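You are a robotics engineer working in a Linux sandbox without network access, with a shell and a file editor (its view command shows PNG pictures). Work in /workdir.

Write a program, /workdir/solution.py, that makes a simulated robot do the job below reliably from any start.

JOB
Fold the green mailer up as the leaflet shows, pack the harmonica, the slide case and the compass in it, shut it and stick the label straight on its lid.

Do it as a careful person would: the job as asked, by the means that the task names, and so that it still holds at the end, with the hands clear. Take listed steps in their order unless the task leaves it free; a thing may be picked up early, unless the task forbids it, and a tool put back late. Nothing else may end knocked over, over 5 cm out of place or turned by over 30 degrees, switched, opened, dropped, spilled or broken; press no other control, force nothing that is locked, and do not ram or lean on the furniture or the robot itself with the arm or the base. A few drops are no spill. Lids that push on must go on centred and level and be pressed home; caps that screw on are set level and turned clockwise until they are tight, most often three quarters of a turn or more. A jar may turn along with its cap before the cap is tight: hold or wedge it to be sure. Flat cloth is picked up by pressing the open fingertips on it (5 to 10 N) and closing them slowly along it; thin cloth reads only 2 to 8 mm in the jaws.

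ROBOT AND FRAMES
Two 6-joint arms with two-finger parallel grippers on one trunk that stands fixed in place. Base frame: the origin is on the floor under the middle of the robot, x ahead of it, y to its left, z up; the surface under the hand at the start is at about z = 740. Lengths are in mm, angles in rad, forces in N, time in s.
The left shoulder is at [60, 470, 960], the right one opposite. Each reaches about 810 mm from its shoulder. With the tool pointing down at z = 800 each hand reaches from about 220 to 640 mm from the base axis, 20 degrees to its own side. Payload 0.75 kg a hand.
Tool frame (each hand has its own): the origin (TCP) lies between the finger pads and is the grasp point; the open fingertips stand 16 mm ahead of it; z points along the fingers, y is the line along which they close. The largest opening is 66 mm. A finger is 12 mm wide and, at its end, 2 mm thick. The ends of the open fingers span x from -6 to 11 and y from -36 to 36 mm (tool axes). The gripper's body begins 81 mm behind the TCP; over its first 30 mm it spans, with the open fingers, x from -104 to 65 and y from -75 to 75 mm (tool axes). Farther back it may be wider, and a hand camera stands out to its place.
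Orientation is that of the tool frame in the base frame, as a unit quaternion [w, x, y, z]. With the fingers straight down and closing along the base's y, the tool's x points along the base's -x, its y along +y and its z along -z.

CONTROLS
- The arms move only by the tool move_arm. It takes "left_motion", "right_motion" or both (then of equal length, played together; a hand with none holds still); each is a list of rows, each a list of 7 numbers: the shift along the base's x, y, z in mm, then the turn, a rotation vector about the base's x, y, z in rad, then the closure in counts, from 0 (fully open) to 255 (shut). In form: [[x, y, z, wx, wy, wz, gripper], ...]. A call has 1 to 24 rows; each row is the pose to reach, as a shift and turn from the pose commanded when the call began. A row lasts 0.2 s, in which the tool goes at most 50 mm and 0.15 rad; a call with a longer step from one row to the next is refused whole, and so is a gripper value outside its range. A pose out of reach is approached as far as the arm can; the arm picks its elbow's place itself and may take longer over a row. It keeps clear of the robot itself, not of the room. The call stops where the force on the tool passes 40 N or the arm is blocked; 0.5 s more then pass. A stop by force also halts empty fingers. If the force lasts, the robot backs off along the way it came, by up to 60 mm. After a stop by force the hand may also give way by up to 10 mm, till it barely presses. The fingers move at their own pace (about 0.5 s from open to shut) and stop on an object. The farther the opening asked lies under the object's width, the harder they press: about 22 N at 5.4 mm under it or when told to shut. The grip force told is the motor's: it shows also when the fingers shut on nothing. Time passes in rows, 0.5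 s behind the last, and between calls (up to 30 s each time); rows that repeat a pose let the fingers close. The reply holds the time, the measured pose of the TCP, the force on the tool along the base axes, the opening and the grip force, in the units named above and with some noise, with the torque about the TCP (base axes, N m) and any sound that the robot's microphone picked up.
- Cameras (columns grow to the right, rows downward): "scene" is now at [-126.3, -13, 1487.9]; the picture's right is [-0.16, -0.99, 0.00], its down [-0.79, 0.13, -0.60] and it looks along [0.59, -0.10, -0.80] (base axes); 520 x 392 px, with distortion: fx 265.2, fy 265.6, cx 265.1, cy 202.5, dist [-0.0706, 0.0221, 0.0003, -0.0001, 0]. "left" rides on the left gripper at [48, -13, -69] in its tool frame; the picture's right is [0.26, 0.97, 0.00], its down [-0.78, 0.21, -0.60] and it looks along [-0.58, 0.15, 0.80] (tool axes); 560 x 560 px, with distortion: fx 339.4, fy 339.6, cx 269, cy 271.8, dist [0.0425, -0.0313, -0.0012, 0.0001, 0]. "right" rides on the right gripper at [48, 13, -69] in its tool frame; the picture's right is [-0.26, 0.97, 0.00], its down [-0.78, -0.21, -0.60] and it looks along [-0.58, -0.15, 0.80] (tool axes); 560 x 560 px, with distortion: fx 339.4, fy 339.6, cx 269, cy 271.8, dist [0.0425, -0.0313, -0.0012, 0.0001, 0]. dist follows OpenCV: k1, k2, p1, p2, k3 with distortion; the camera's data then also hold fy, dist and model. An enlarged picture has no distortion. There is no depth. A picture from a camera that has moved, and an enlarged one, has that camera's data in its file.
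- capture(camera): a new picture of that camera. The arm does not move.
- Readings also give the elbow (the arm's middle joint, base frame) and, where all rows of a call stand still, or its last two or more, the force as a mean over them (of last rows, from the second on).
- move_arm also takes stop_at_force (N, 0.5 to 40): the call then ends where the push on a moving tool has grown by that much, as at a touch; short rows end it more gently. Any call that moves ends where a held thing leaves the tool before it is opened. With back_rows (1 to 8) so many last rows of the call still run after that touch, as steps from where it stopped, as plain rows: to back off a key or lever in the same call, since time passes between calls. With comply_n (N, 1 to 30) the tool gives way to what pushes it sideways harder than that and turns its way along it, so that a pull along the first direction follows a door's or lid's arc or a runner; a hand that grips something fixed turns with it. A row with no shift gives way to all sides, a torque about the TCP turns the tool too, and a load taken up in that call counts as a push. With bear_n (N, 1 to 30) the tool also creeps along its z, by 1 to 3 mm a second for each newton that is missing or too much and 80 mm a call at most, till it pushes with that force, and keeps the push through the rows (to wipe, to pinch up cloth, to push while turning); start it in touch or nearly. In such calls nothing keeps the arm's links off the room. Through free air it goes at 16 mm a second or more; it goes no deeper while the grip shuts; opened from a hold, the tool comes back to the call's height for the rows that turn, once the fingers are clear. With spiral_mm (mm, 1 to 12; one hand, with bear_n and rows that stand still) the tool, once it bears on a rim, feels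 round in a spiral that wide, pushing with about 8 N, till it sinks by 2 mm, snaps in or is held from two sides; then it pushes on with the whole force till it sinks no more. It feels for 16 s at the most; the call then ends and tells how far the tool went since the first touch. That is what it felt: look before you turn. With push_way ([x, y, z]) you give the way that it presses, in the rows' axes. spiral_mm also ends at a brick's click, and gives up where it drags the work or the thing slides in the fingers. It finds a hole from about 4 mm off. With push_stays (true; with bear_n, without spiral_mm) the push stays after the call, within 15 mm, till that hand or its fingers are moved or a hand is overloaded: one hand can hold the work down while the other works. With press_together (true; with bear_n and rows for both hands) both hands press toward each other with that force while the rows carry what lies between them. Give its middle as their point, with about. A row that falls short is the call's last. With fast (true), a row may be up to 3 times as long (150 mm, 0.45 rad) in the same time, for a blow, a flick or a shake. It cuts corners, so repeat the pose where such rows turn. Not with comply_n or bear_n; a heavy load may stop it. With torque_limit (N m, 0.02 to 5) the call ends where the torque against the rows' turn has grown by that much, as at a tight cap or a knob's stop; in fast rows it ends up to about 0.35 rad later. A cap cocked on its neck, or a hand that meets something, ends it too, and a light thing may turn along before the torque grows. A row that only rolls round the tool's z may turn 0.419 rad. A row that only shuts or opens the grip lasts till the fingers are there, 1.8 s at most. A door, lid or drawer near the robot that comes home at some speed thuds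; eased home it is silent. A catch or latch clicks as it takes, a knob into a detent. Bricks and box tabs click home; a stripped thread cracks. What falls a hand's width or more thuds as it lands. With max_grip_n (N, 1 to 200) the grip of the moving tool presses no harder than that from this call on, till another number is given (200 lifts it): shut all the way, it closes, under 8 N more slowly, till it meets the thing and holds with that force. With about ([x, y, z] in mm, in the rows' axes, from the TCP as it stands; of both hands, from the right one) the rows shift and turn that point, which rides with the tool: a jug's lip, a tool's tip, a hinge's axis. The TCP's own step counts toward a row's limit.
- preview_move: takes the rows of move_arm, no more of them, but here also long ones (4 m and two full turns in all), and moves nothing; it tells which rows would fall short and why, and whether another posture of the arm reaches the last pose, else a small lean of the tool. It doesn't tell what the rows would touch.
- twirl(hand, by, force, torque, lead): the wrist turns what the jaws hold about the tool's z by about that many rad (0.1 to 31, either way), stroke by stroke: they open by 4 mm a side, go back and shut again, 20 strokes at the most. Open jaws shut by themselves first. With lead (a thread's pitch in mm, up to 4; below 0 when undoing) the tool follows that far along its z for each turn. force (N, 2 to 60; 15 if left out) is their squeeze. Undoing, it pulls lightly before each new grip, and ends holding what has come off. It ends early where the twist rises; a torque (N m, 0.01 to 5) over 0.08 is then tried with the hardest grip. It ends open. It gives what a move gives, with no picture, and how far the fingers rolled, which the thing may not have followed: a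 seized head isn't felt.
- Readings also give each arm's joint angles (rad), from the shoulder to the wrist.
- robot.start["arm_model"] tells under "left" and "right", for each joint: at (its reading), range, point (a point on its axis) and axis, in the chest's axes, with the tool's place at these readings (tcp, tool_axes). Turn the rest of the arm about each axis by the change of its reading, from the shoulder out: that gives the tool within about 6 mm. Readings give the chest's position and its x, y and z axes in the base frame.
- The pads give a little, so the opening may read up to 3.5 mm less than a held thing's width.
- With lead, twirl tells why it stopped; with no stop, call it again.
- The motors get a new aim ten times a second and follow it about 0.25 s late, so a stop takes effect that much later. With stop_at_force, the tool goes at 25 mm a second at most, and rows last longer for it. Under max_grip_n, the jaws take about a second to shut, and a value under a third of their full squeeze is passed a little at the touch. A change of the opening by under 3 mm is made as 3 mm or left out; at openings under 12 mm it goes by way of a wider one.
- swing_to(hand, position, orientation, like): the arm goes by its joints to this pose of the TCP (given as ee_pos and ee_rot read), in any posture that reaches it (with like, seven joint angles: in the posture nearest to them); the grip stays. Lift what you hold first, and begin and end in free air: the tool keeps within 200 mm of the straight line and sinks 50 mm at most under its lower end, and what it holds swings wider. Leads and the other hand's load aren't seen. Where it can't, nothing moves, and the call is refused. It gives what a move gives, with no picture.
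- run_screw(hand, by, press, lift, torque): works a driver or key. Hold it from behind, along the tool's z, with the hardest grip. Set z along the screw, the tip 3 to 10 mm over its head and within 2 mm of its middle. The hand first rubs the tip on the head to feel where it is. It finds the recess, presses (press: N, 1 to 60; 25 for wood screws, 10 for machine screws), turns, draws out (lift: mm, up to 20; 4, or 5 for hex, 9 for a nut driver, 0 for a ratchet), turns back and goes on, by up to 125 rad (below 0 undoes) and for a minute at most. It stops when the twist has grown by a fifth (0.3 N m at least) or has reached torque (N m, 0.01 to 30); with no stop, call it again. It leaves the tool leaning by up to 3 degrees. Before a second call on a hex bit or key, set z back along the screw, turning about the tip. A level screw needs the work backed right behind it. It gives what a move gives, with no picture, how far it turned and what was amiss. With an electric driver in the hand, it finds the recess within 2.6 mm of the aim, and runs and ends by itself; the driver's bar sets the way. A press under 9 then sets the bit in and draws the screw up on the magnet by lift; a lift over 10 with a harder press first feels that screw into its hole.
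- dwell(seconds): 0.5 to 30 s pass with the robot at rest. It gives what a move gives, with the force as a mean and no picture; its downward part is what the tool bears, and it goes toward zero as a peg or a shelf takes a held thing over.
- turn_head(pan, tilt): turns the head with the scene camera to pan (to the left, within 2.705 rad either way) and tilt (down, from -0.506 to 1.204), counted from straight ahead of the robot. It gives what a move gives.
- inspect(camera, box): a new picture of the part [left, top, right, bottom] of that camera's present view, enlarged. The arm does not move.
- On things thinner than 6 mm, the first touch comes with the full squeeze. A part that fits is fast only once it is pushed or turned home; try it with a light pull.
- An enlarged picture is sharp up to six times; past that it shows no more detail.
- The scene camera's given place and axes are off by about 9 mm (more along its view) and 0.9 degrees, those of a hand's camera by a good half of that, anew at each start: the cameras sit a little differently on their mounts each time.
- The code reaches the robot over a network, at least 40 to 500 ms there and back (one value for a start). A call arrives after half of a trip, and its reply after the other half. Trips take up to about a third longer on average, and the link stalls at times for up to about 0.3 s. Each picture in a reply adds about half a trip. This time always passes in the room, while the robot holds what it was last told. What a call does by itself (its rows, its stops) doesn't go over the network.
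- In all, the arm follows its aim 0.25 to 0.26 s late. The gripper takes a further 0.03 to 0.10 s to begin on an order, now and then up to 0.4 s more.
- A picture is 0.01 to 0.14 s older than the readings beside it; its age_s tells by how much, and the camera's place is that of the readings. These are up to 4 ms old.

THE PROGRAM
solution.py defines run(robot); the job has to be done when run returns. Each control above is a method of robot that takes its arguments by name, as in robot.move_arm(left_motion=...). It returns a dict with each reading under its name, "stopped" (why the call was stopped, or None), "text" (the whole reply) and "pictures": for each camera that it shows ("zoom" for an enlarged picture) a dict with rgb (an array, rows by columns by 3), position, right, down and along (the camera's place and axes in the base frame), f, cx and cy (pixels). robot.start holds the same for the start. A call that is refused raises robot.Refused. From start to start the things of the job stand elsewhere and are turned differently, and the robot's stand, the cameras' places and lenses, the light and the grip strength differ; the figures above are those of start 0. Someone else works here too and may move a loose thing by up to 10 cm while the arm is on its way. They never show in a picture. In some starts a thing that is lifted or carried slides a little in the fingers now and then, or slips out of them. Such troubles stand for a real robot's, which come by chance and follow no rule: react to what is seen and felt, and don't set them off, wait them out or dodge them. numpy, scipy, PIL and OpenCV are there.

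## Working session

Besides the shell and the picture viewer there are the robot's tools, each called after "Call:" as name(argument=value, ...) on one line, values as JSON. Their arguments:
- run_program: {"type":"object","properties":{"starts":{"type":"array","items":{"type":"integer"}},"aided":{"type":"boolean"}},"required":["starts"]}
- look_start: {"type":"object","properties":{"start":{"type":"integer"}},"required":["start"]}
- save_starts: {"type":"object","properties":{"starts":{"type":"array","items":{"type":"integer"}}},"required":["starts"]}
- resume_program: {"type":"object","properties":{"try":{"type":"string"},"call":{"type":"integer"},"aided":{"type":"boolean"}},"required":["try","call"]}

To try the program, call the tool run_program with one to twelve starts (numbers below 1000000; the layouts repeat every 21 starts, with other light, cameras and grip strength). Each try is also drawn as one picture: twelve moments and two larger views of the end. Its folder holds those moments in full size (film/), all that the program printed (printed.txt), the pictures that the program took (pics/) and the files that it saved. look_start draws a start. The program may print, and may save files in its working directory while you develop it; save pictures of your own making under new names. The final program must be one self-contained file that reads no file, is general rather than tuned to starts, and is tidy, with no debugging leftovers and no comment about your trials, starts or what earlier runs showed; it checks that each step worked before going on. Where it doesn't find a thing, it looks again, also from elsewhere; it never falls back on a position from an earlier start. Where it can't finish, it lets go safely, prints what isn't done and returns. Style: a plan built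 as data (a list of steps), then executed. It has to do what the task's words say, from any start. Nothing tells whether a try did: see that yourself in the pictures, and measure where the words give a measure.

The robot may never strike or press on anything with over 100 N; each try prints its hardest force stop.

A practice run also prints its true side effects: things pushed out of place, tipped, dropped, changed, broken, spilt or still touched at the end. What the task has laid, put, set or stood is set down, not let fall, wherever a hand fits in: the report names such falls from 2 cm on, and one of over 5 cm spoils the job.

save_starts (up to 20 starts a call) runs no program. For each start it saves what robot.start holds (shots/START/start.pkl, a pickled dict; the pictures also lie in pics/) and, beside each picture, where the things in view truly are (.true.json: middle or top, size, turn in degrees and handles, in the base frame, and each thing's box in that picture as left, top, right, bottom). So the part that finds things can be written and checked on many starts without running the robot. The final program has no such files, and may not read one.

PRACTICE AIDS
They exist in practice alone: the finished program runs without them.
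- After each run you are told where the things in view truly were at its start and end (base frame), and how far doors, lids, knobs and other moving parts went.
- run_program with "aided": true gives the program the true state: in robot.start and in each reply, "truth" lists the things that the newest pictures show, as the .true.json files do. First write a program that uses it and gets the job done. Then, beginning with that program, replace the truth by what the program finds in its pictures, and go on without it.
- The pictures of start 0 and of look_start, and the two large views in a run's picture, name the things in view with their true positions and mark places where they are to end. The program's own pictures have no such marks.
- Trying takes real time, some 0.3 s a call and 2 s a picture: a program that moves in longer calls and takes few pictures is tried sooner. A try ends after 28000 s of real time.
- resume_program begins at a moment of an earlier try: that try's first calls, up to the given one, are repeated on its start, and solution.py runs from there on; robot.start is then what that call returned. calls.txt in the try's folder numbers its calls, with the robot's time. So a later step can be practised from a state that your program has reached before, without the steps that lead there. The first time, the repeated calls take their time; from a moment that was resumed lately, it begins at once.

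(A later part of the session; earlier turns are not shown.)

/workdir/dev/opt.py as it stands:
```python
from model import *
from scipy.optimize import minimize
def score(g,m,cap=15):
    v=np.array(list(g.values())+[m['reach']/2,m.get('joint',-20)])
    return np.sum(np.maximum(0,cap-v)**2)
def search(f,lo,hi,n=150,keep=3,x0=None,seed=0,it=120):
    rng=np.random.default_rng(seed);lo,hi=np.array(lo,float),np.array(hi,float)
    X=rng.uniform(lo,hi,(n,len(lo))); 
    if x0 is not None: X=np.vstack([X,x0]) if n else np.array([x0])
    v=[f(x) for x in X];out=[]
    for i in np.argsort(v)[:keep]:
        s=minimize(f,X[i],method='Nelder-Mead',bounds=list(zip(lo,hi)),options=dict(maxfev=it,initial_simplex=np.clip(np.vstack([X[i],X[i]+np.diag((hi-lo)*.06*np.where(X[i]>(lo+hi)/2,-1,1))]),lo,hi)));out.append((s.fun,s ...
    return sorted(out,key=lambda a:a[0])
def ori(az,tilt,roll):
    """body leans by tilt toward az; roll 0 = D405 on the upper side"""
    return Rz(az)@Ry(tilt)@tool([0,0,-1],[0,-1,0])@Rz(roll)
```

```bash
cd /workdir; cat dev/core.py dev/blank.py
```

```text
from geo import *
from blank import *
import pickle,os,glob,copy,re
HANDS=('left','right'); SIDE={'left':1,'right':-1}
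TIP=np.array([2.5,0,16.])
TABLE=740.
np.set_printoptions(precision=1,suppress=True,linewidth=200)
def lagmodel(h,q,s):
    g=grav(h,q)
    mid=np.array([0,.07+.145*g[1],.1*g[2],0,.05,0]); half=np.array([.13,.145*g[1]-.09,.55,.15,.25,.2])
    return np.radians(mid-half*s)
KJ=np.array([100,265,227,60,210,60.])
def give(h,q,F,at=TIP):
    p,R,P,A=fk(h,q,True); return np.cross(A,p+R@at-P)@np.asarray(F,float)/1000/KJ
def ik1(h,p,R,near=None):
    q,d=ik(h,p,R)
    if q is None: raise ValueError('%s out of reach %s %.0f'%(h,p,d))
    if near is None: return q[0]
    return min(q,key=lambda a:np.abs(a-near).sum())
class Rig:
    def __init__(s,robot):
        s.robot=robot; s.log=[]; s.r=dict(robot.start); s.T={}
        s.off={h:np.zeros(6) for h in HANDS}; s.mount={h:np.zeros(6) for h in HANDS}
        s.cmd={h:s.read(h) for h in HANDS}
        s.qd={h:s.q(h) for h in HANDS}; s.dir={h:np.zeros(6) for h in HANDS}; s.trim={h:np.zeros(6) for h in HANDS}
        s.goal={h:s.tip(h) for h in HANDS}
        s.grip={h:int(round(255*(1-min(66,s.r[h+'_width'])/66))) for h in HANDS}
        s.F={h:np.zeros(3) for h in HANDS}
        s.n=0; s.note(robot.start,'start'); s.n=0
    # --- dev
    def note(s,r,tag):
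        s.r={**s.r,**r}; s.n+=1
        for t in r.get('truth',[]) or []: s.T[t['name'].replace('green mailer ','')]={**t,'n':s.n}
        e={k:v for k,v in s.r.items() if k not in('arm_model',)}
        e['tag']=tag; e['cmd']=dict(s.cmd); e['goal']=dict(s.goal); e['n']=s.n; e['tip']={h:s.tip(h) for h in HANDS}
        e['pictures']={k:{a:b for a,b in v.items() if a!='rgb'} for k,v in r.get('pictures',{}).items()}; s.log.append(e)
        e['state']=copy.deepcopy({k:v for k,v in s.__dict__.items() if k not in('robot','log','r')})
        if tag=='move' or tag=='swing':
            extra=[l for l in r['text'].split('\n') if not l.startswith(('time','left_','right_','chest','head','left joints','right joints','stops so far'))]
            if any(extra): print('  [%d]'%s.n,' | '.join(extra).replace('; the commanded pose is now the measured one','')[:250])
        return r
    def save(s): pickle.dump(s.log,open('log.pkl','wb'))
    def mark(s,name):
        st={k:v for k,v in s.__dict__.items() if k not in('robot','log')}
        st['r']={k:v for k,v in s.r.items() if k!='pictures'}
        pickle.dump(st,open('state_%s.pkl'%name,'wb')); print('MARK',name,'call',s.n)
    def restore(s,path):
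        s.__dict__.update(pickle.load(open(path,'rb')))
    def resume(s,run,n):
        e=[e for e in pickle.load(open('/workdir/runs/%s/log.pkl'%run,'rb')) if e['n']==n][-1]
        s.__dict__.update(e['state']); s.r={**{k:v for k,v in e.items() if k!='state'},**s.robot.start}; s.log=[]
    def angles(s):
        ab={'front wall':'F','back wall':'B','left front ear':'lfe','right front ear':'rfe','left back ear':'lbe','right back ear':'rbe','left outer wall':'lo','left wall top':'lt','left inner wall':'li','right outer wall':'ro','right wall top':'rt','right inner wall':'ri','lid':'L','left lid wing':'lw','right lid wing':'rw'}
        t=s.T['green mailer']
        return 'box %d,%d,%d,%d/%d '%(*t['centre'],t['yaw'],t['tilt'])+' '.join('%s=%d'%(ab.get(k,k),round(t['now'])) for k,t in s.T.items() if 'now' in t and abs(t['now'])>=2 and t['n']==s.n and k not in getattr(s,'mute',()))
    # --- readings
    def read(s,h): return np.array(s.r[h+'_ee_pos']),q2R(s.r[h+'_ee_rot'])
    def q(s,h): return np.delete(s.r[h+'_joint angles'],2)
    def true(s,h):
        q=s.q(h);p0,R0=fk(h,q);p1,R1=fk(h,q+s.off[h]);p,R=s.read(h)
        return p+p1-p0,R1
    def tip(s,h):
        p,R=s.true(h); return p+R@TIP,R
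    def err(s,h): return s.tip(h)[0]-s.goal[h][0]
    # --- motion
    def swing(s,h,p,R,flip=False):
        p=np.array(p,float); q=ik(h,p-R@TIP,R)[0][int(flip)]-s.off[h]; d=np.sign(q-s.q(h))
        pc,Rc=fk(h,q-lagmodel(h,q,d))
        r=s.robot.swing_to(hand=h,position=[float(x) for x in pc],orientation=R2q(Rc),like=[float(x) for x in np.insert(q,2,0)])
        s.cmd[h]=(pc,Rc); s.qd[h]=q; s.dir[h]=d; s.goal[h]=(p,R); s.trim[h]=np.zeros(6); return s.note(r,'swing')
    def send(s,C,again=0,**kw):
        """C: hand -> list of commanded (p,R,grip)"""
        out={h:[] for h in C}; last={h:s.cmd[h] for h in C}
        for k in range(len(next(iter(C.values())))):
            m=max(max(np.linalg.norm(C[h][k][0]-last[h][0])/46,np.linalg.norm(logR(C[h][k][1]@last[h][1].T))/.125) for h in C); m=max(1,int(np.ceil(m)))
            for h in C:
                p,R,gr=C[h][k];p0,R0=last[h];d=logR(R@R0.T)
                out[h]+=[(p0+(p-p0)*t,rv(d*t)@R0,gr) for t in np.arange(1,m+1)/m]; last[h]=(p,R)
        n=len(next(iter(out.values())));k=0
        while k<n:
            m=min(24,n-k)
            while any(np.linalg.norm(logR(w[1]@s.cmd[h][1].T))>1.3 for h in out for w in out[h][k:k+m]): m-=1
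            a={h+'_motion':[[*map(float,w[0]-s.cmd[h][0]),*map(float,logR(w[1]@s.cmd[h][1].T)),int(w[2])] for w in P[k:k+m]] for h,P in out.items()}
            r=s.robot.move_arm(**a,**kw)
            for h,P in out.items(): s.cmd[h]=P[k+m-1][:2]; s.grip[h]=P[k+m-1][2]
            s.note(r,'move'); k+=m
            short=[h for h in out if h+' hand out of reach' in r['text']]
            if r['stopped']:
                row=int(re.search(r'row (\d+)',r['text']).group(1))
                rest={h:P[k-m+row-1:] for h,P in out.items()}
                for h in HANDS:
                    if h not in rest: rest[h]=[(*s.cmd[h],s.grip[h])]*(n-k+m-row+1)
                    s.cmd[h]=s.read(h)
                if 'left the tool' in r['stopped'] and again<6 and not getattr(s,'carry',0):
                    for h in out:
                        if '(%s hand)'%h in r['text']:
                            s.cmd[h]=rest[h][0][:2]
                            s.note(s.robot.swing_to(hand=h,position=[float(x) for x in s.cmd[h][0]],orientation=R2q(s.cmd[h][1]),like=list(s.r[h+'_joint angles'])),'swing')
                    return s.send(rest,again+1,**kw)
                raise RuntimeError('stop')
            for h in short: s.cmd[h]=s.read(h)
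            if short and 'short by 0.' not in r['text']: raise RuntimeError('short')
        return r
    def follow(s,paths,**kw):
        """paths: hand -> list of true tip poses (p,R[,grip]), one a row"""
        C={}
        for h,P in paths.items():
            C[h]=[]; gr=s.grip[h]
            for w in P:
                q=ik1(h,w[0]-w[1]@TIP,w[1],s.qd[h])-s.off[h]
                if len(w)>3: s.F[h]=np.array(w[3],float)
                q=q+give(h,q,s.F[h])
                s.dir[h]=np.clip(s.dir[h]+(q-s.qd[h])/np.radians(.08),-1,1); s.qd[h]=q; s.trim[h]*=.9
                if len(w)>2: gr=w[2]
                C[h].append((*fk(h,q-lagmodel(h,q,s.dir[h])+s.trim[h]),gr))
            s.goal[h]=(np.array(P[-1][0],float),P[-1][1])
        return s.send(C,**kw)
    def go(s,goals,v=30,w=0.11,hold=0,**kw):
        """goals: hand -> list of waypoints (p,R[,grip]); straight legs"""
        goals={h:(g if isinstance(g,list) else [g]) for h,g in goals.items()}
        P={h:[] for h in goals}; cur={h:(*s.goal[h],s.grip[h],s.F[h]) for h in goals}
        for k in range(max(len(g) for g in goals.values())):
            G={h:g[min(k,len(g)-1)] for h,g in goals.items()}
            G={h:(np.array(g[0],float),g[1],g[2] if len(g)>2 and g[2] is not None else cur[h][2],np.array(g[3],float) if len(g)>3 else np.zeros(3)) for h,g in G.items()}
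            n=max(1,*[int(np.ceil(max(np.linalg.norm(G[h][0]-cur[h][0])/v,np.linalg.norm(logR(G[h][1]@cur[h][1].T))/w,np.linalg.norm(G[h][3]-cur[h][3])/3)-1e-6)) for h in G])
            for h,g in G.items():
                p0,R0,g0,F0=cur[h]; d=logR(g[1]@R0.T)
                P[h]+=[(p0+(g[0]-p0)*t,rv(d*t)@R0,int(round(g0+(g[2]-g0)*t)),F0+(g[3]-F0)*t) for t in np.arange(1,n+1)/n]; cur[h]=g
        for h in P: P[h]+=[P[h][-1]]*hold
        return s.follow(P,**kw)
    def settle(s,hands,tol=1.0,tries=3):
        for _ in range(tries):
            C={}
            for h in hands:
                e=s.err(h)
                if np.linalg.norm(e)<tol: continue
                p,R,P,A=fk(h,s.q(h),True);J=np.cross(A,p+R@TIP-P).T[:,:3]
                dq=np.zeros(6);dq[:3]=-np.linalg.solve(J.T@J+np.eye(3)*400,J.T@e)
                for j in range(3):
                    if abs(dq[j])*np.linalg.norm(J[:,j])<tol*.4: continue
                    new=np.sign(dq[j])
                    qc=s.q(h)[j]+dq[j]-lagmodel(h,s.qd[h],np.full(6,new))[j]
                    old=s.qd[h][j]-lagmodel(h,s.qd[h],s.dir[h])[j]+s.trim[h][j]
                    if s.dir[h][j]*new>.9: qc=old+dq[j]
                    s.dir[h][j]=new; s.trim[h][j]=qc-s.qd[h][j]+lagmodel(h,s.qd[h],s.dir[h])[j]
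                C[h]=[(*fk(h,s.qd[h]-lagmodel(h,s.qd[h],s.dir[h])+s.trim[h]),s.grip[h])]
            if not C: break
            s.send(C)
    # --- cameras
    def cap(s,c): return s.fix(c,s.note(s.robot.capture(camera=c),'cap '+c)['pictures'][c])
    def zoom(s,c,box): return s.fix(c,s.note(s.robot.inspect(camera=c,box=[int(b) for b in box]),'zoom '+c)['pictures']['zoom'])
    def fix(s,c,p):
        if c=='scene': q=moved(p,s.scene_d,np.asarray(p['position'])) if hasattr(s,'scene_d') else p
        else: q=handcam(c,s.q(c),p,np.r_[s.off[c],s.mount[c]])
        s.log[-1]['cam']={k:v for k,v in q.items() if k!='rgb'}
        return q
    def look(s,X,half=170):
        u=project(s.scene0,X);r=half*s.scene0['f']/np.linalg.norm(X-s.scene0['position'])
        return s.zoom('scene',[u[0]-r,u[1]-r*.75,u[0]+r,u[1]+r*.75])
def handcam(h,q,p,x):
    p0,R0=fk(h,q);p1,R1=fk(h,q+x[:6]);Rc=R0.T@camR(p);pc=R0.T@(p['position']-p0)
    o=dict(p);o['position']=p1+R1@(pc+x[9:12]);o['right'],o['down'],o['along']=(R1@rv(x[6:9])@Rc).T;return o
def find_blank(p):
    """coarse pose of the flat blank from a picture"""
    S=3.;gx,gy=np.meshgrid(np.arange(100,760,S),np.arange(-420,420,S),indexing='ij')
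    u=project(p,np.stack([gx,gy,np.full(gx.shape,TABLE+3)],-1)).astype(np.float32)
    m=cv2.remap(greenmask(p['rgb']).astype(np.float32),u[...,0],u[...,1],cv2.INTER_LINEAR)
    best=(-1e9,)
    for yaw in np.radians(np.arange(-180,180,4)):
        k=np.zeros((201,201),np.float32);xy=B2W((0,0,yaw),POLY)[:,:2]/S+100
        cv2.fillPoly(k,[np.int32(xy[:,::-1].round())],1)
        sc=cv2.filter2D(m,-1,k,borderType=cv2.BORDER_CONSTANT);i=np.unravel_index(sc.argmax(),sc.shape)
        if sc[i]>best[0]: best=(sc[i],gx[i],gy[i],yaw,sc[i]/k.sum())
    return np.array(best[1:4]),best[4]
VIEWS=[(20,15,0,60,-80,330),(70,10,-50,0,-40,300),(80,35,40,60,-60,260),(45,0,70,40,-100,330),(90,25,-100,20,-120,260),(60,30,0,-20,-150,220),(30,20,-130,40,-120,300)]
def calibrate(g):
    pose=g.box; data={h:[] for h in HANDS}
    for h in HANDS:
        sg=SIDE[h]
        for az,tilt,roll,ay,ax,dist in VIEWS:
            R=Rz(-sg*az)@Ry(-tilt)@Rz(sg*roll)@DOWN
            look=R@unit([-0.72,0.18*sg,0.66])*0+R@unit([-0.35,0.1*sg,0.93])
            aim=np.array([pose[0]+ay,pose[1]-sg*ax,TABLE]); p=aim-look*dist-R@[48,0,-69]+R@TIP
            p[0]=max(p[0],290)
            for k in range(30):
                q,d=ik(h,p-R@TIP,R)
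                if q is not None and d<585: break
                p=p+unit((SH[h]-p)*[1,1,0])*10
            try: g.swing(h,p,R)
            except g.robot.Refused as e: print(e); continue
            raw=g.note(g.robot.capture(camera=h),'cap '+h)['pictures'][h]; c=g.fix(h,raw)
            f=fitcam(c,pose)
            if f is None or np.median(abs(f['res'][f['ok']]))>.6: print('bad view',h,az); continue
            ok=f['ok']&(abs(f['res'])<1.5)
            idx=np.nonzero(ok)[0]
            data[h].append((g.q(h),raw,PS[idx],f['tgt'][ok],f['n'][ok]))
            pose=solve_cal(g,data,pose)
        g.swing(h,[300,400*sg,1000],DOWN)
    g.box=pose
def solve_cal(g,data,pose):
    def res(x):
        r=[(x[:2]-g.box[:2])/20,[(x[2]-g.box[2])/.03]]
        for i,h in enumerate(HANDS):
            y=x[3+12*i:15+12*i]
            r.append(y/np.r_[np.radians([.5,.5,.7,2.5,2.5,2.5]),[.008]*3,[3]*3])
            for q,raw,P,t,n in data[h]:
                e=((project(handcam(h,q,raw,y),B2W(x[:3],P))-t)*n).sum(1); r.append(e/1.0*np.sqrt(20/len(e)))
        return np.concatenate(r)
    x0=np.r_[pose,g.off['left'],g.mount['left'],g.off['right'],g.mount['right']]
    s=least_squares(res,x0,x_scale=np.r_[1,1,.003,([.003]*9+[1]*3)*2],max_nfev=8);x=s.x
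    for i,h in enumerate(HANDS): g.off[h]=x[3+12*i:9+12*i];g.mount[h]=x[9+12*i:15+12*i]
    g.calcost=s.cost
    return x[:3]
def startup(g):
    g.swing('right',[300,-400,1000],DOWN); g.swing('left',[300,400,1000],DOWN)
    g.note(g.robot.turn_head(pan=0.0,tilt=0.95),'head')
    sc=g.cap('scene'); g.box,score=find_blank(sc); g.scene0={k:v for k,v in sc.items() if k!='rgb'}
    z=g.look(B2W(g.box,np.array([0,70.])),300)
    f=fitcam(z,g.box,prior=(.003,3)); 
    calibrate(g)
    f=fitcam(z,g.box,prior=(.02,10)); g.scene_d=f['d']; g.scene0=moved(g.scene0,f['d'],np.asarray(z['position']))
    tp=truepose(g.T)
    print('box',g.box[:2],np.degrees(g.box[2]).round(2),'true',tp[:2],np.degrees(tp[2]).round(2),'cost',round(g.calcost))
    for h in HANDS: print(h,np.degrees(g.off[h]),np.degrees(g.mount[h][:3]),g.mount[h][3:])
def W(g,x,y,z=0):
    return B2W(g.box,np.array([x,y],float),TABLE+z)
def BR(g): return rv([0,0,g.box[2]])
def lean(g,h,az,tilt,yaxis):
    """tool whose body leans by tilt toward azimuth az (box frame, 0=+x, 90=+y); tool y nearest to azimuth yaxis"""
    a,t,y=np.radians([az,tilt,yaxis])
    z=-np.array([np.cos(a)*np.sin(t),np.sin(a)*np.sin(t),np.cos(t)])
    return BR(g)@tool(z,[np.cos(y),np.sin(y),0])

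def B(g,P):
    return BR(g).T@(np.asarray(P)-[g.box[0],g.box[1],TABLE])
def sync(g):
    """dev: box pose from the truth, plus the calibration's frame shift"""
    T={k:v for k,v in g.T.items() if v['n']==g.n and 'pivot' in v and (k in('front wall','back wall') or 'outer' in k or abs(v['pivot'][2]-741.5)<1)}
    T['green mailer']=g.T['green mailer']
    t=truepose(T) if len(T)>3 else np.r_[g.T['green mailer']['centre'][:2],np.radians(g.T['green mailer']['yaw'])]
    g.box=t+g.shift
def rep(g,tag,hs=HANDS,at=None):
    print(tag,g.angles(),*['| %s %s f%s'%(h[0],B(g,g.tip(h)[0]+(0 if at is None else g.tip(h)[1]@at)),np.array(g.r[h+'_ft_force']).round().astype(int)) for h in hs])
from geo import *
import cv2
from scipy.ndimage import map_coordinates
from scipy.optimize import least_squares
HALF=[(0,-104.5),(6,-106),(10,-110.5),(11,-115.3),(96,-115.3),(96,-113.8),(122.5,-111.8),(148,-97.8),(148,-63.5),(145,-60.5),(130,-60.5),None,(150,-58),(158,-58),(158,-54),(220.5,-51),(220.5,51),(158,54),(158,58),(150,58),None,(145,60.5),(148,63.5),(148,97.8),(122.5,111.8),(104,113.2),None,(105,123.5),(115,133.5),(126,147.5),(137,164),(137,201.5),(89,218),(88.5,225.5),(83,226),(83,254),(81,263.5),(76,271),(68.5,276),(59,278),(0,278)]
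def samples(step=4.,half=HALF):
    P=[];N=[]
    for sg in (1,-1):
        for a,b in zip(half[:-1],half[1:]):
            if a is None or b is None: continue
            a=np.array(a,float);b=np.array(b,float);L=np.linalg.norm(b-a)
            if L<6: continue
            t=(b-a)/L;n=np.array([t[1],-t[0]]);k=max(1,int((L-3)/step))
            for s in (np.arange(k)+.5)/k*(L-3)+1.5:
                P.append((a+t*s)*[sg,1]);N.append(n*[sg,1])
    return np.array(P),np.array(N)
POLY=np.array([p for p in HALF if p]+[(-p[0],p[1]) for p in HALF[::-1] if p],float)
PS,NS=samples()
def greenness(rgb):
    f=rgb.astype(np.float32); return f[...,1]-(f[...,0]+f[...,2])/2
def greenmask(rgb):
    f=cv2.GaussianBlur(rgb.astype(np.float32),(0,0),1.0)
    return (f[...,1]-(f[...,0]+f[...,2])/2)/(f.mean(-1)+8)>0.24
def moved(p,d,about):
    """camera turned by d[:3] about a point and shifted by d[3:]"""
    r=rv(d[:3]);R=r@camR(p);q=dict(p);q['position']=r@(np.asarray(p['position'])-about)+about+d[3:]
    q['right'],q['down'],q['along']=R.T;return q
def B2W(pose,xy,z=742.8):
    c,s=np.cos(pose[2]),np.sin(pose[2])
    return np.stack([pose[0]+c*xy[...,0]-s*xy[...,1],pose[1]+s*xy[...,0]+c*xy[...,1],np.full(xy.shape[:-1],z)],-1)
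def edges(p,X,X2,G,V,rad):
    u=project(p,X);t=project(p,X2)-u;t/=np.linalg.norm(t,axis=1)[:,None]
    front=((X-p['position'])@camR(p))[:,2]>20
    H,W=G.shape
    return u,t,front&(u[:,0]>3)&(u[:,0]<W-4)&(u[:,1]>3)&(u[:,1]<H-4)
def fitcam(p,pose,rads=(60,40,25,12,6,3,3),prior=(0.08,15)):
    X=B2W(pose,PS);Tn=B2W(pose,PS+np.c_[-NS[:,1],NS[:,0]]*.5);Xo=B2W(pose,PS+NS*.5)
    G=cv2.GaussianBlur(greenness(p['rgb']),(0,0),0.7);V=cv2.GaussianBlur(p['rgb'].astype(np.float32).mean(-1),(0,0),1)
    m=greenmask(p['rgb']); lev=np.median(G[m]); vg=np.median(V[m])
    dark=cv2.morphologyEx(((V<0.75*vg)&~m).astype(np.uint8),cv2.MORPH_OPEN,np.ones((11,11)));dark=cv2.dilate(dark,np.ones((11,11))).astype(np.float32)
    d=np.zeros(6);c0=np.asarray(p['position'],float);q=p
    for rad in rads:
        u,t,ok=edges(q,X,Tn,G,V,rad); n=np.c_[t[:,1],-t[:,0]]; n*=np.sign(((project(q,Xo)-u)*n).sum(1))[:,None]
        s=np.arange(-rad-2,rad+2.01,.5);pts=u[:,None]+s[None,:,None]*n[:,None]
        g=map_coordinates(G,[pts[...,1],pts[...,0]],order=1,mode='nearest');dk=map_coordinates(dark,[pts[...,1],pts[...,0]],order=0,cval=1)
        gr=(g[:,:-4]-g[:,4:])*(dk[:,2:-2]==0);k=np.argmax(gr*(1-.3*np.abs(s[2:-2])/rad),1);i=np.arange(len(k));k=np.clip(k,1,gr.shape[1]-2)
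        a,b,c=gr[i,k-1],gr[i,k],gr[i,k+1];off=s[2:-2][k]+.5*np.clip(.5*(a-c)/np.minimum(a-2*b+c,-1e-6),-1,1)
        ok&=b>0.2*lev;tgt=u+off[:,None]*n
        if ok.sum()<12: return None
        sc=max(.5,rad/8)
        def f(d):
            r=((project(moved(p,d,c0),X[ok])-tgt[ok])*n[ok]).sum(1)/sc
            return np.r_[np.sign(r)*np.sqrt(np.log1p(r*r)),d[:3]/prior[0],d[3:]/prior[1]]
        sol=least_squares(f,d,x_scale=[.01]*3+[2]*3);d=sol.x;q=moved(p,d,c0)
    res=((project(q,X)-tgt)*n).sum(1)
    cov=np.linalg.inv(sol.jac.T@sol.jac)
    return dict(cam=q,d=d,ok=ok,res=res,X=X,tgt=tgt,n=n,cov=cov)
def draw(p,pose):
    im=p['rgb'][...,::-1].copy()
    X=B2W(pose,PS);ok=((X-p['position'])@camR(p))[:,2]>20
    for u in project(p,X[ok]):
        if abs(u).max()<2000: cv2.circle(im,(int(u[0]*4),int(u[1]*4)),4,(0,0,255),-1,cv2.LINE_AA,2)
    return im
def truepose(T):
    ref={'front wall':(0,-56.5),'back wall':(0,56.5),'left outer wall':(-98.2,0),'right outer wall':(98.2,0),'left wall top':(-156.2,0),'right wall top':(156.2,0),'left inner wall':(-163,0),'right inner wall':(163,0),'left front ear':(-95,-86.5),'right front ear':(95,-86.5),'left back ear':(-95,86.5),'right back ear':(95,86.5)}
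    A=np.array([v for k,v in ref.items() if k in T]);Bv=np.array([T[k]['pivot'][:2] for k in ref if k in T])
    t=T['green mailer']
    return least_squares(lambda x:(B2W(x,A)[:,:2]-Bv).ravel(),[*t['centre'][:2],np.radians(t['yaw'])]).x
```

```bash
cd /workdir; sed -n 1,240p dev/steps.py
```

```text
from core import *
from model import frames,on
from opt import ori
Z=np.array([0,0,1.])
def cnt(w): return None if w is None else int(round(255*(1-min(w,66)/66)))
def wp(g,p,R,w=None,F=(0,0,0)): return (W(g,*p),BR(g)@R,cnt(w),BR(g)@np.array(F,float))
def mv(g,h,*way,**kw): return g.go({h:[wp(g,*w) for w in way]},**kw)
def fly(g,h,p,R,flip=False): return g.swing(h,W(g,*p),BR(g)@R,flip)
def here(g,h): return B(g,g.goal[h][0]),BR(g).T@g.goal[h][1]
def shift(g,h,d,w=None,**kw):
    p,R=here(g,h); return mv(g,h,(p+d,R,w),**kw)
def wait(g,t): g.note(g.robot.dwell(seconds=t),'dwell')
def say(g,tag,*hs):
    print(g.n,tag,g.angles(),*['| %s w%.0f/%.0f e%s f%s'%(h[0],g.r[h+'_width'],g.r[h+'_grasp_force'],BR(g).T@g.err(h),(BR(g).T@g.r[h+'_ft_force']).round().astype(int)) for h in hs])
def park(g,h):
    s=-SIDE[h]; fly(g,h,(s*260,-20,200),ori(90-90*s,25,0))
def hold(g,h,xy,R,force=20,high=90):
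    p=np.r_[xy,2.8+6*abs(R[2,0])+2*abs(R[2,1])]
    fly(g,h,p+Z*high,R); mv(g,h,(p+Z*high*.7,R,0),(p+Z*6,R),v=25)
    mv(g,h,(p,R),(p,R,0,-Z*force),v=3)
def unhold(g,h,high=90):
    p,R=here(g,h); mv(g,h,(p,R),(p+Z*high,R),v=25)
def brace(g,h,F): p,R=here(g,h); mv(g,h,(p,R,0,F))
def see(g,h):
    c=g.cap(h); f=fitcam(c,g.box,rads=(12,6,3,3))
    if f is not None: print('cam err deg',np.degrees(f['d'][:3]),'mm',f['d'][3:],'at tip',BR(g).T@(rv(f['d'][:3])@(g.tip(h)[0]-c['position'])+c['position']+f['d'][3:]-g.tip(h)[0]))
def spat(out,lean,flip=1):
    """open gripper leaning outward, lower finger as a spatula, D405 to the back"""
    out=np.array([*out,0.]); t=np.radians(lean); return tool(-out*np.sin(t)-Z*np.cos(t),out*np.sign(out[0])*flip)
def low(R): return -R[:,1]*np.sign(R[2,1])
def edgelift(g,h,hinge,out,r,top,R,push=6,need=1,high=70):
    o=np.array([*out,0.]); c=np.r_[hinge,1.4]; f=R[:,1]*np.sign(R[:,1]@o)*33; side=6*abs(R[2,0])
    def P(th,dr=0,fr=0,ft=0,dn=-1,dz=0):
        t=np.radians(th); e=o*np.cos(t)+Z*np.sin(t); n=Z*np.cos(t)-o*np.sin(t)
        return (c+(r+dr)*e+Z*(dz+side)+dn*n-f,R,66,-fr*e+ft*n)
    fly(g,h,*P(0,8,dz=high)[:2]); mv(g,h,P(0,8,dz=high*.7),P(0,5,dz=5),v=25); g.settle([h])
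    mv(g,h,P(0,3,0,-3),P(0,0,push+1,-3),v=2.5); say(g,'edge',h)
    mv(g,h,*[P(t,0,push,need) for t in np.linspace(0,top,int(top/8)+1)],v=4); say(g,'lift',h)
    return P
def front(g):
    h='right'; R=Ry(10)@Rx(5)@ori(0,0,180)
    hold(g,'left',(-3,19),ori(148,38,150),18); brace(g,'left',(0,-5,-18)); sync(g)
    P=edgelift(g,h,(30,-56.5),(0,-1),58.8,40,R,push=11,need=3)
    brace(g,'left',(0,-2,-18))
    mv(g,h,P(48,-1,4,4,-3),*[P(t,-8,0,4,-3) for t in np.linspace(60,138,9)],v=8); say(g,'top',h); wait(g,18); say(g,'held',h)
    mv(g,h,*[P(t,-6,dn=-3) for t in np.linspace(130,70,5)],v=10); shift(g,h,Z*50); say(g,'rel',h)
    unhold(g,'left')
def corner(th,al,be,w,grip=None,x=86,r=43,F=(0,0,0),dz=0,lag=0):
    Rw,t=frames({'B':th})['B']; a,b=np.radians([al,be])
    R=Rx(-lag)@Rw@tool(-np.array([np.cos(b)*np.cos(a),np.cos(b)*np.sin(a),np.sin(b)]),[0,0,1])
    return Rw@[x,56.5+r,1.4 if w<4 else 0]+t+R@[0,w/2,0]+Z*dz,R,w if grip is None else grip,Rw@F
def back(g):
    h='right'; P=corner
    park(g,h); hold(g,'left',(0,20),ori(258,28,170),18); sync(g)
    E=edgelift(g,h,(95,82),(1,0),53,62,spat((1,0),10,-1)); wait(g,6)
    mv(g,h,E(62),E(62,12),E(60,40,dz=50),v=12); say(g,'ear',h)
    fly(g,h,*P(0,0,30,66,x=190,r=35,dz=110)[:2],flip=True); sync(g)
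    mv(g,h,P(0,0,30,66,x=160,r=35,dz=30),P(0,0,30,66,x=145,r=38,dz=5),v=20); g.settle([h])
    mv(g,h,P(0,0,30,66,x=110,r=40,dz=3),P(4,0,30,66,x=98,F=(-3,0,1)),v=6); say(g,'under',h)
    mv(g,h,P(20,0,28,60,x=96,F=(-2,0,5)),P(65,10,16,45,x=96,F=(-2,0,5)),v=6,w=.06); say(g,'65',h); wait(g,5)
    mv(g,h,P(22,0,22,45,x=100),v=8,w=.08)
    back2(g)
def back2(g):
    h='right'; P=corner; X=82
    mv(g,h,P(22,0,22,45,x=X,r=41),v=8,w=.08); say(g,'in',h)
    mv(g,h,P(45,6,20,40,x=X,F=(0,0,2)),P(60,15,14,35,x=X,F=(0,0,2)),P(75,26,6,28,x=X,F=(0,0,3)),P(85,34,0,22,x=X,F=(0,0,3)),v=6,w=.06); say(g,'85',h); g.look(W(g,60,50,40),150)
    def Q(th,D): return (*P(th,34,-6*(th-85)/60,0,0,x=X,lag=max(0,th-125)*.5)[:3],-Z*D)
    mv(g,h,Q(85,0),hold=4,max_grip_n=22); say(g,'pinch',h)
    mv(g,h,Q(85,8))
    unhold(g,'left',70); say(g,'unhold',h); park(g,'left')
    mv(g,h,*[Q(t,np.interp(t,(120,146),(8,13))) for t in np.linspace(85,146,8)],v=6,w=.06); say(g,'top',h); g.look(W(g,0,0,60),220)
    wait(g,20); say(g,'held',h)
    mv(g,h,*[Q(t,5) for t in np.linspace(140,88,5)],Q(87,0),v=6,w=.06); say(g,'ret',h)
    mv(g,h,(*Q(87,0)[:2],30),hold=1); p,R=here(g,h); mv(g,h,(p-R[:,2]*90,R)); say(g,'off',h)
def peek(g,tag=''):
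    g.look(W(g,0,10,50),200); print(g.n,tag,g.angles())
def drag(g,pose,pts=((-125,-10),(125,-10)),force=8):
    Rs=dict(left=ori(180,25,-90),right=ori(0,25,90)); P={h:np.r_[xy,4] for h,xy in zip(HANDS,pts)}
    for h in HANDS: fly(g,h,P[h]+Z*90,Rs[h])
    g.go({h:[wp(g,P[h]+Z*60,Rs[h],0),wp(g,P[h]+Z*6,Rs[h])] for h in HANDS},v=25)
    g.go({h:[wp(g,P[h],Rs[h]),wp(g,P[h],Rs[h],0,-Z*force)] for h in HANDS},v=3)
    a=g.box.copy(); way={h:[] for h in HANDS}; d=np.array(pose)-a; push=BR(g).T@np.r_[unit(d[:2]),0]*force*.35
    for t in np.linspace(0,1,6):
        g.box=a+d*t
        for h in HANDS: way[h].append(wp(g,P[h],Rs[h],0,-Z*force+push))
    g.go(way,v=8)
    g.go({h:[wp(g,P[h],Rs[h]),wp(g,P[h]+Z*90,Rs[h])] for h in HANDS},v=25); sync(g); say(g,'drag')
M=np.diag([-1.,1,1]); MT=np.diag([1.,-1,1])
def side(s,p,R,w=None,F=(0,0,0)):
    return (np.array(p,float),R,w,np.array(F,float)) if s>0 else (M@p,M@R@MT,w,M@F)
def hands(s): return ('right','left') if s>0 else ('left','right')
def holdin(g,s,force=14):
    p,R,*_=side(s,(-24,9,0),ori(240,20,148)); hold(g,hands(s)[1],p[:2],R,force,110)
def ear(g,s,sy,top=137):
    h=hands(s)[0]; k='rbe' if sy>0 else 'rfe'
    def P(a,e=36,dn=-4,d=(0,0,0)):
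        az=(-14 if sy>0 else 3)+sy*(30 if sy>0 else 17)*(135-a)/145
        return side(s,on({'B':82,'F':83,k:a},k,95+e,sy*(56.5+28),dn)+d,ori(az,55 if sy>0 else 45,0),0)
    fly(g,h,*P(-10,45,-14,(45,0,80))[:2]); mv(g,h,P(-10,45,-14,(35,0,45)),P(-10,42,-14),v=25)
    mv(g,h,*[P(a) for a in np.linspace(0,top,10)],v=9); peek(g,'ear top'); say(g,'',h); wait(g,16)
    mv(g,h,*[P(a) for a in np.linspace(top,80,4)],P(70,36,-14),P(70,36,-14,(45,0,60)),v=14); peek(g,'ear done')
def ears(g,s):
    park(g,hands(s)[0]); holdin(g,s); sync(g); ear(g,s,1); ear(g,s,-1); unhold(g,hands(s)[1],110)
def raise_side(g,s):
    h=hands(s)[0]
    R=side(s,Z,spat((1,0),10,-1))[1]
    E=edgelift(g,h,(s*160,0),(s,0),60.5,80,R,push=5); peek(g); wait(g,8)
    mv(g,h,E(80),E(78,12),E(70,30,dz=30),v=12); peek(g,'inner')
    def P(x,z,lam,w=66,F=(0,0,0),y=-8):
        R=spat((1,0),lam,-1); return side(s,np.array([x,y,z])-low(R)*w/2,R,w,F)
    def arc(th,lam,r=62,F=2):
        t=np.radians(th); return P(98.2+r*np.cos(t)+2*np.sin(t),1.4+r*np.sin(t)-2*np.cos(t),lam,F=(-F*np.sin(t),0,F*np.cos(t)))
    mv(g,h,P(235,60,40),P(215,12,50),v=20); g.settle([h]); mv(g,h,P(172,8,50),arc(10,50,68),v=8); peek(g,'under')
    mv(g,h,arc(25,50,62),arc(40,48,56),arc(55,44,52),arc(70,38,48),arc(82,35,45),arc(92,35,45,3),v=7); peek(g,'up'); say(g,'',h); wait(g,10)
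    mv(g,h,arc(70,38,45),arc(45,48,45,0),P(175,20,52),P(215,34,60),v=12); peek(g,'out')
def roll(g,s):
    h=hands(s)[0]
    def P(x,z,lam,w=66,F=(0,0,0),y=-12,grip=None):
        R=spat((1,0),lam,-1); u=R@[0,1,0]*np.sign(R[0,1]); return side(s,np.array([x,y,z])-u*w/2,R,w if grip is None else grip,F)
    I=(-3,0,0)
    mv(g,h,P(200,32,60),P(140,32,60),P(100,32,60,66,I),v=10); peek(g,'60'); say(g,'',h)
    mv(g,h,P(100,32,48,63,I),P(100,32,35,58,I),v=5,w=.06); peek(g,'35')
    mv(g,h,P(100,32,25,52,I),P(100,32,15,45,I),P(100,32,7,39,I),P(100,31,0,33,I),v=4,w=.05); peek(g,'0'); say(g,'',h)
    mv(g,h,P(100,30,0,22,I),v=2); peek(g,'w22'); say(g,'',h)
    mv(g,h,P(100,30,0,10,I,grip=0),v=2,hold=3,max_grip_n=22); peek(g,'shut'); say(g,'',h)
def ang(g,k):
    n={'F':'front wall','B':'back wall','lfe':'left front ear','rfe':'right front ear','lbe':'left back ear','rbe':'right back ear','ro':'right outer wall','rt':'right wall top','ri':'right inner wall','lo':'left outer wall','lt':'left wall top','li':'left inner wall','L':'lid','lw':'left lid wing','rw':'right lid wing','T':'tuck flap'}[k]
    return g.T[n]['now']
def upright(g,s,sy,e0=79,a0=79):
    h=hands(s)[0]; k='rbe' if sy>0 else 'rfe'; wl='B' if sy>0 else 'F'
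    def P(a,w,up=0,F=0):
        A={wl:a,k:e0}; R=Rz(sy*(e0-90))@ori(-90,8,180)
        return side(s,on(A,k,95+33,sy*(56.5+38))+Z*up,R,w,(0,0,-F))
    fly(g,h,*P(a0,0,80)[:2]); mv(g,h,P(a0,36,50),P(a0,36),v=20)
    mv(g,h,P(a0,0),hold=3,max_grip_n=15); mv(g,h,P(92,0,0,8),v=3); say(g,'up',h); peek(g)
    mv(g,h,P(88,0),v=4); mv(g,h,P(88,30),hold=1); mv(g,h,P(88,30,70),v=25); peek(g,'rel')
def side2(g,s):
    h=hands(s)[0]
    R=side(s,Z,spat((1,0),10,-1))[1]
    E=edgelift(g,h,(s*160,0),(s,0),60.5,80,R,push=5); wait(g,5)
    mv(g,h,E(80),E(78,12),E(70,30,dz=30),v=12)
    def P(x,z,lam,w=66,F=(0,0,0),y=-8,grip=None):
        R=spat((1,0),lam,-1); u=R@[0,1,0]*np.sign(R[0,1]); return side(s,np.array([x,y,z])-u*w/2,R,w if grip is None else grip,F)
    def arc(th,lam,r=62,F=2):
        t=np.radians(th); return P(98.2+r*np.cos(t)+3*np.sin(t),1.4+r*np.sin(t)-3*np.cos(t),lam,F=(-F*np.sin(t),0,F*np.cos(t)))
    mv(g,h,P(235,60,40),P(215,12,50),v=20); g.settle([h]); mv(g,h,P(172,8,50),arc(10,52,68),v=8)
    mv(g,h,arc(25,56,58),arc(40,60,48),v=7); peek(g,'40')
    mv(g,h,arc(55,62,42),arc(70,64,36),v=7); peek(g,'70')
    mv(g,h,arc(82,64,34),arc(90,62,32),v=5); peek(g,'90')
    I=(-2,0,0)
    mv(g,h,P(101,32,48,63,I),P(101,32,35,58,I),v=5,w=.06); peek(g,'35')
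    mv(g,h,P(101,32,25,52,I),P(101,32,15,45,I),v=4,w=.05); peek(g,'15'); say(g,'',h)
    mv(g,h,P(101,32,7,39,I),P(101,31,0,33,I),v=4,w=.05); peek(g,'0'); say(g,'',h)
    mv(g,h,P(100,30,0,22,I),v=2); peek(g,'w22'); say(g,'',h)
    mv(g,h,P(100,30,0,10,I,grip=0),v=2,hold=3,max_grip_n=22); peek(g,'shut'); say(g,'',h)
def prefold(g,s):
    h=hands(s)[0]
    def O(x,z,lam,F=(0,0,0)):
        R=spat((1,0),lam,-1); u=R@[0,1,0]*np.sign(R[0,1]); return side(s,np.array([x,0,z])-u*33,R,66,F)
    E=edgelift(g,h,(s*160,0),(s,0),60.5,72,side(s,Z,spat((1,0),10,-1))[1],push=5)
    mv(g,h,O(162,66,16,(-3,0,0)),O(140,70,22,(-3,0,0)),v=5); peek(g,'pre'); wait(g,5)
    mv(g,h,O(175,66,16),O(205,66,10),O(215,110,10),v=14); peek(g,'pre off')
def U(s,x,z,lam,w,F=(0,0,0),y=-8,grip=None,outer=False):
    R=spat((1,0),lam,-1); u=R@[0,1,0]*np.sign(R[0,1]); return side(s,np.array([x,y,z])+u*w/2*(-1 if outer else 1),R,w if grip is None else grip,F)
def side3(g,s):
    h=hands(s)[0]; I=(-2,0,0)
    mv(g,h,U(s,250,90,35,0),U(s,225,30,45,0),v=20)
    mv(g,h,U(s,192,33,46,0,I),U(s,171,55,52,10,I),U(s,147,70,56,35,I),v=8); peek(g,'a')
    mv(g,h,U(s,125,77,58,58,I),U(s,99,82,58,60,I),v=8); peek(g,'b')
    def L(x,z,lam,w,F=I,grip=None): return U(s,x,z,lam,w,F,grip=grip,outer=True)
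    mv(g,h,L(112,34,56,60),L(101,34,52,60),v=6); peek(g,'c')
    mv(g,h,L(101,34,35,56),v=5,w=.06); peek(g,'35')
    mv(g,h,L(101,33,25,51),L(101,32,15,45),v=4,w=.05); peek(g,'15'); say(g,'',h)
    mv(g,h,L(101,32,7,39),L(101,31,0,33),v=4,w=.05); peek(g,'0'); say(g,'',h)
    mv(g,h,L(100,30,0,22),v=2); peek(g,'w22'); say(g,'',h)
    mv(g,h,L(100,30,0,10,grip=0),v=2,hold=3,max_grip_n=15); peek(g,'shut'); say(g,'',h)
def sweep(g,s):
    h=hands(s)[0]
    def O(ro,ph,d=64.3,dn=-1,fr=0,ft=0,lam=10,w=66,dz=0):
        a,t=np.radians([ro,ro+ph]); e=np.array([np.cos(t),0,np.sin(t)]); n=np.array([-np.sin(t),0,np.cos(t)])
        p=np.array([98.2+58*np.cos(a),0,1.4+58*np.sin(a)+dz])+d*e+dn*n
        return U(s,p[0],p[2],lam,w,-fr*e+ft*n,y=0,outer=True)
    fly(g,h,*O(0,0,72,dz=70)[:2]); mv(g,h,O(0,0,72,dz=50),O(0,0,69,dz=5),v=25); g.settle([h])
    mv(g,h,O(0,0,67,ft=-3),O(0,0,fr=6,ft=-3),v=2.5); say(g,'edge',h)
    mv(g,h,O(1,3,fr=5,ft=1),O(3,11,fr=5,ft=1),O(6,20,fr=5,ft=1),O(10,30,fr=4,ft=1),O(15,38,fr=4,ft=1),v=5); peek(g,'15/38')
    mv(g,h,O(22,45,62,-2,3,2),O(30,52,60,-2,1,2,12,55),O(39,58,58,-2,0,2,14,45),v=6); peek(g,'39/58')
    mv(g,h,O(48,64,57,-2,0,2,16,35),O(62,72,56,-2,0,2,20,25),O(76,76,55,-2,0,2,25,20),v=7); peek(g,'76/76'); say(g,'',h); wait(g,8)
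    mv(g,h,O(60,60,55,-3,0,0,25,20),O(42,42,55,-5,0,0,25,20),O(36,30,55,-20,0,0,30,20),v=14); peek(g,'off')
def roll2(g,s):
    h=hands(s)[0]; I=(-2,0,0)
    def L(x,z,lam,w,F=I,grip=None): return U(s,x,z,lam,w,F,grip=grip,outer=True)
    mv(g,h,U(s,215,80,45,30),U(s,205,65,54,64),v=20); sync(g)
    mv(g,h,U(s,165,68,55,66,I),U(s,135,78,56,66,I),U(s,105,82,56,66,I),v=9); peek(g,'b')
    mv(g,h,L(101,28,54,64),v=6); peek(g,'c')
    mv(g,h,L(101,30,35,58),v=5,w=.06); peek(g,'35')
    mv(g,h,L(101,31,25,52),L(101,32,15,45),v=4,w=.05); peek(g,'15'); say(g,'',h)
    mv(g,h,L(101,32,7,39),L(101,31,0,33),v=4,w=.05); peek(g,'0'); say(g,'',h)
    mv(g,h,L(100,30,0,22),v=2); peek(g,'w22'); say(g,'',h)
    mv(g,h,L(100,30,0,10,grip=0),v=2,hold=3,max_grip_n=15); peek(g,'shut'); say(g,'',h)
def V(s,x,z,lam,w,F=(0,0,0),y=0,grip=None,outer=False,fw=10):
    R=Rx(fw)@spat((1,0),lam,1); u=R@[0,1,0]*np.sign(R[0,1]); return side(s,np.array([x,y,z])+u*w/2*(-1 if outer else 1),R,w if grip is None else grip,F)
def roll3(g,s):
    h,o=hands(s); I=(-2,0,0)
    def L(x,z,lam,w,F=I,grip=None): return V(s,x,z,lam,w,F,grip=grip,outer=True)
    fly(g,h,*V(s,210,130,12,40)[:2]); sync(g)
    mv(g,h,V(s,210,110,12,40),V(s,205,65,12,40),v=20)
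    mv(g,h,V(s,165,70,14,50,I),V(s,135,80,17,60,I),V(s,105,83,20,66,I),v=9); peek(g,'b')
    mv(g,h,V(s,80,80,22,66,I),V(s,64,72,22,62,I),v=6); peek(g,'c')
    mv(g,h,V(s,61,60,20,54,I),L(101,37,16,42),v=5); peek(g,'d'); say(g,'',h)
    mv(g,h,L(101,34,8,36),L(101,30,2,30),v=4,w=.05); peek(g,'0'); say(g,'',h)
    mv(g,h,L(100,24,0,20,(0,0,-2)),v=2); peek(g,'w20'); say(g,'',h)
    mv(g,h,L(100,22,0,10,(0,0,-4),grip=0),v=2,hold=3,max_grip_n=15); peek(g,'shut'); say(g,'',h)
    mv(g,h,L(100,22,0,10,(0,0,-8),grip=0),v=2,hold=5,max_grip_n=200); peek(g,'hard'); say(g,'',h)
def EP(s,z,w,F=0,x=-88):
    return side(s,(x,0,z),ori(180,65,0),w,(0,0,-F))
def roll4(g,s):
    h,o=hands(s); I=(-2,0,0)
    def L(x,z,lam,w,F=I,grip=None): return V(s,x,z,lam,w,F,grip=grip,outer=True)
    unhold(g,o,100); sync(g); fly(g,o,*EP(s,120,0)[:2]); mv(g,o,EP(s,110,66),EP(s,72,66),v=20)
    mv(g,o,EP(s,62,66),EP(s,60,66,8),v=3); say(g,'on ears',o,h); peek(g)
    mv(g,o,EP(s,51,36,8),v=1.5); say(g,'closed',o,h); peek(g)
    mv(g,h,L(101,34,8,36),L(101,30,2,30),v=4,w=.05); peek(g,'0'); say(g,'',h)
    mv(g,h,L(100,24,0,20,(0,0,-2)),v=2); peek(g,'w20'); say(g,'',h)
    mv(g,h,L(100,22,0,10,(0,0,-4),grip=0),v=2,hold=3,max_grip_n=15); peek(g,'shut'); say(g,'',h)
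    mv(g,h,L(100,22,0,10,(0,0,-8),grip=0),v=2,hold=5,max_grip_n=200); peek(g,'hard'); say(g,'',h)
def roll5(g,s):
    h,o=hands(s); I=(-2,0,0)
    def L(x,z,lam,w,F=I,grip=None): return V(s,x,z,lam,w,F,grip=grip,outer=True)
    mv(g,h,L(101,28,10,46),L(101,20,4,42),L(101,13,2,35),v=4,w=.05); peek(g,'35'); say(g,'',h)
    mv(g,h,L(100,14,0,24,(0,0,0)),v=2); peek(g,'w24'); say(g,'',h)
    mv(g,h,L(100,15,0,14,(0,0,0),grip=0),v=2,hold=5,max_grip_n=200); peek(g,'shut'); say(g,'',h)
    mv(g,h,L(100,17,0,10,(0,0,4),grip=0),v=2,hold=5); peek(g,'up'); say(g,'',h)
def grab(g,s,z=42):
    """the other hand pinches the finished wall opposite to side s"""
    o=hands(s)[1]
    def P(z,w,F=(0,0,0),grip=None): return side(-s,(95,0,z),Rx(8)@spat((1,0),-2.5,1),w,F)
    fly(g,o,*P(130,0)[:2]); mv(g,o,P(110,40),P(z,40),v=25); g.settle([o])
    mv(g,o,P(z,0),hold=4,max_grip_n=20); say(g,'grab',o)
    return P
def carry(g,h,pose,F=(0,0,-2)):
```

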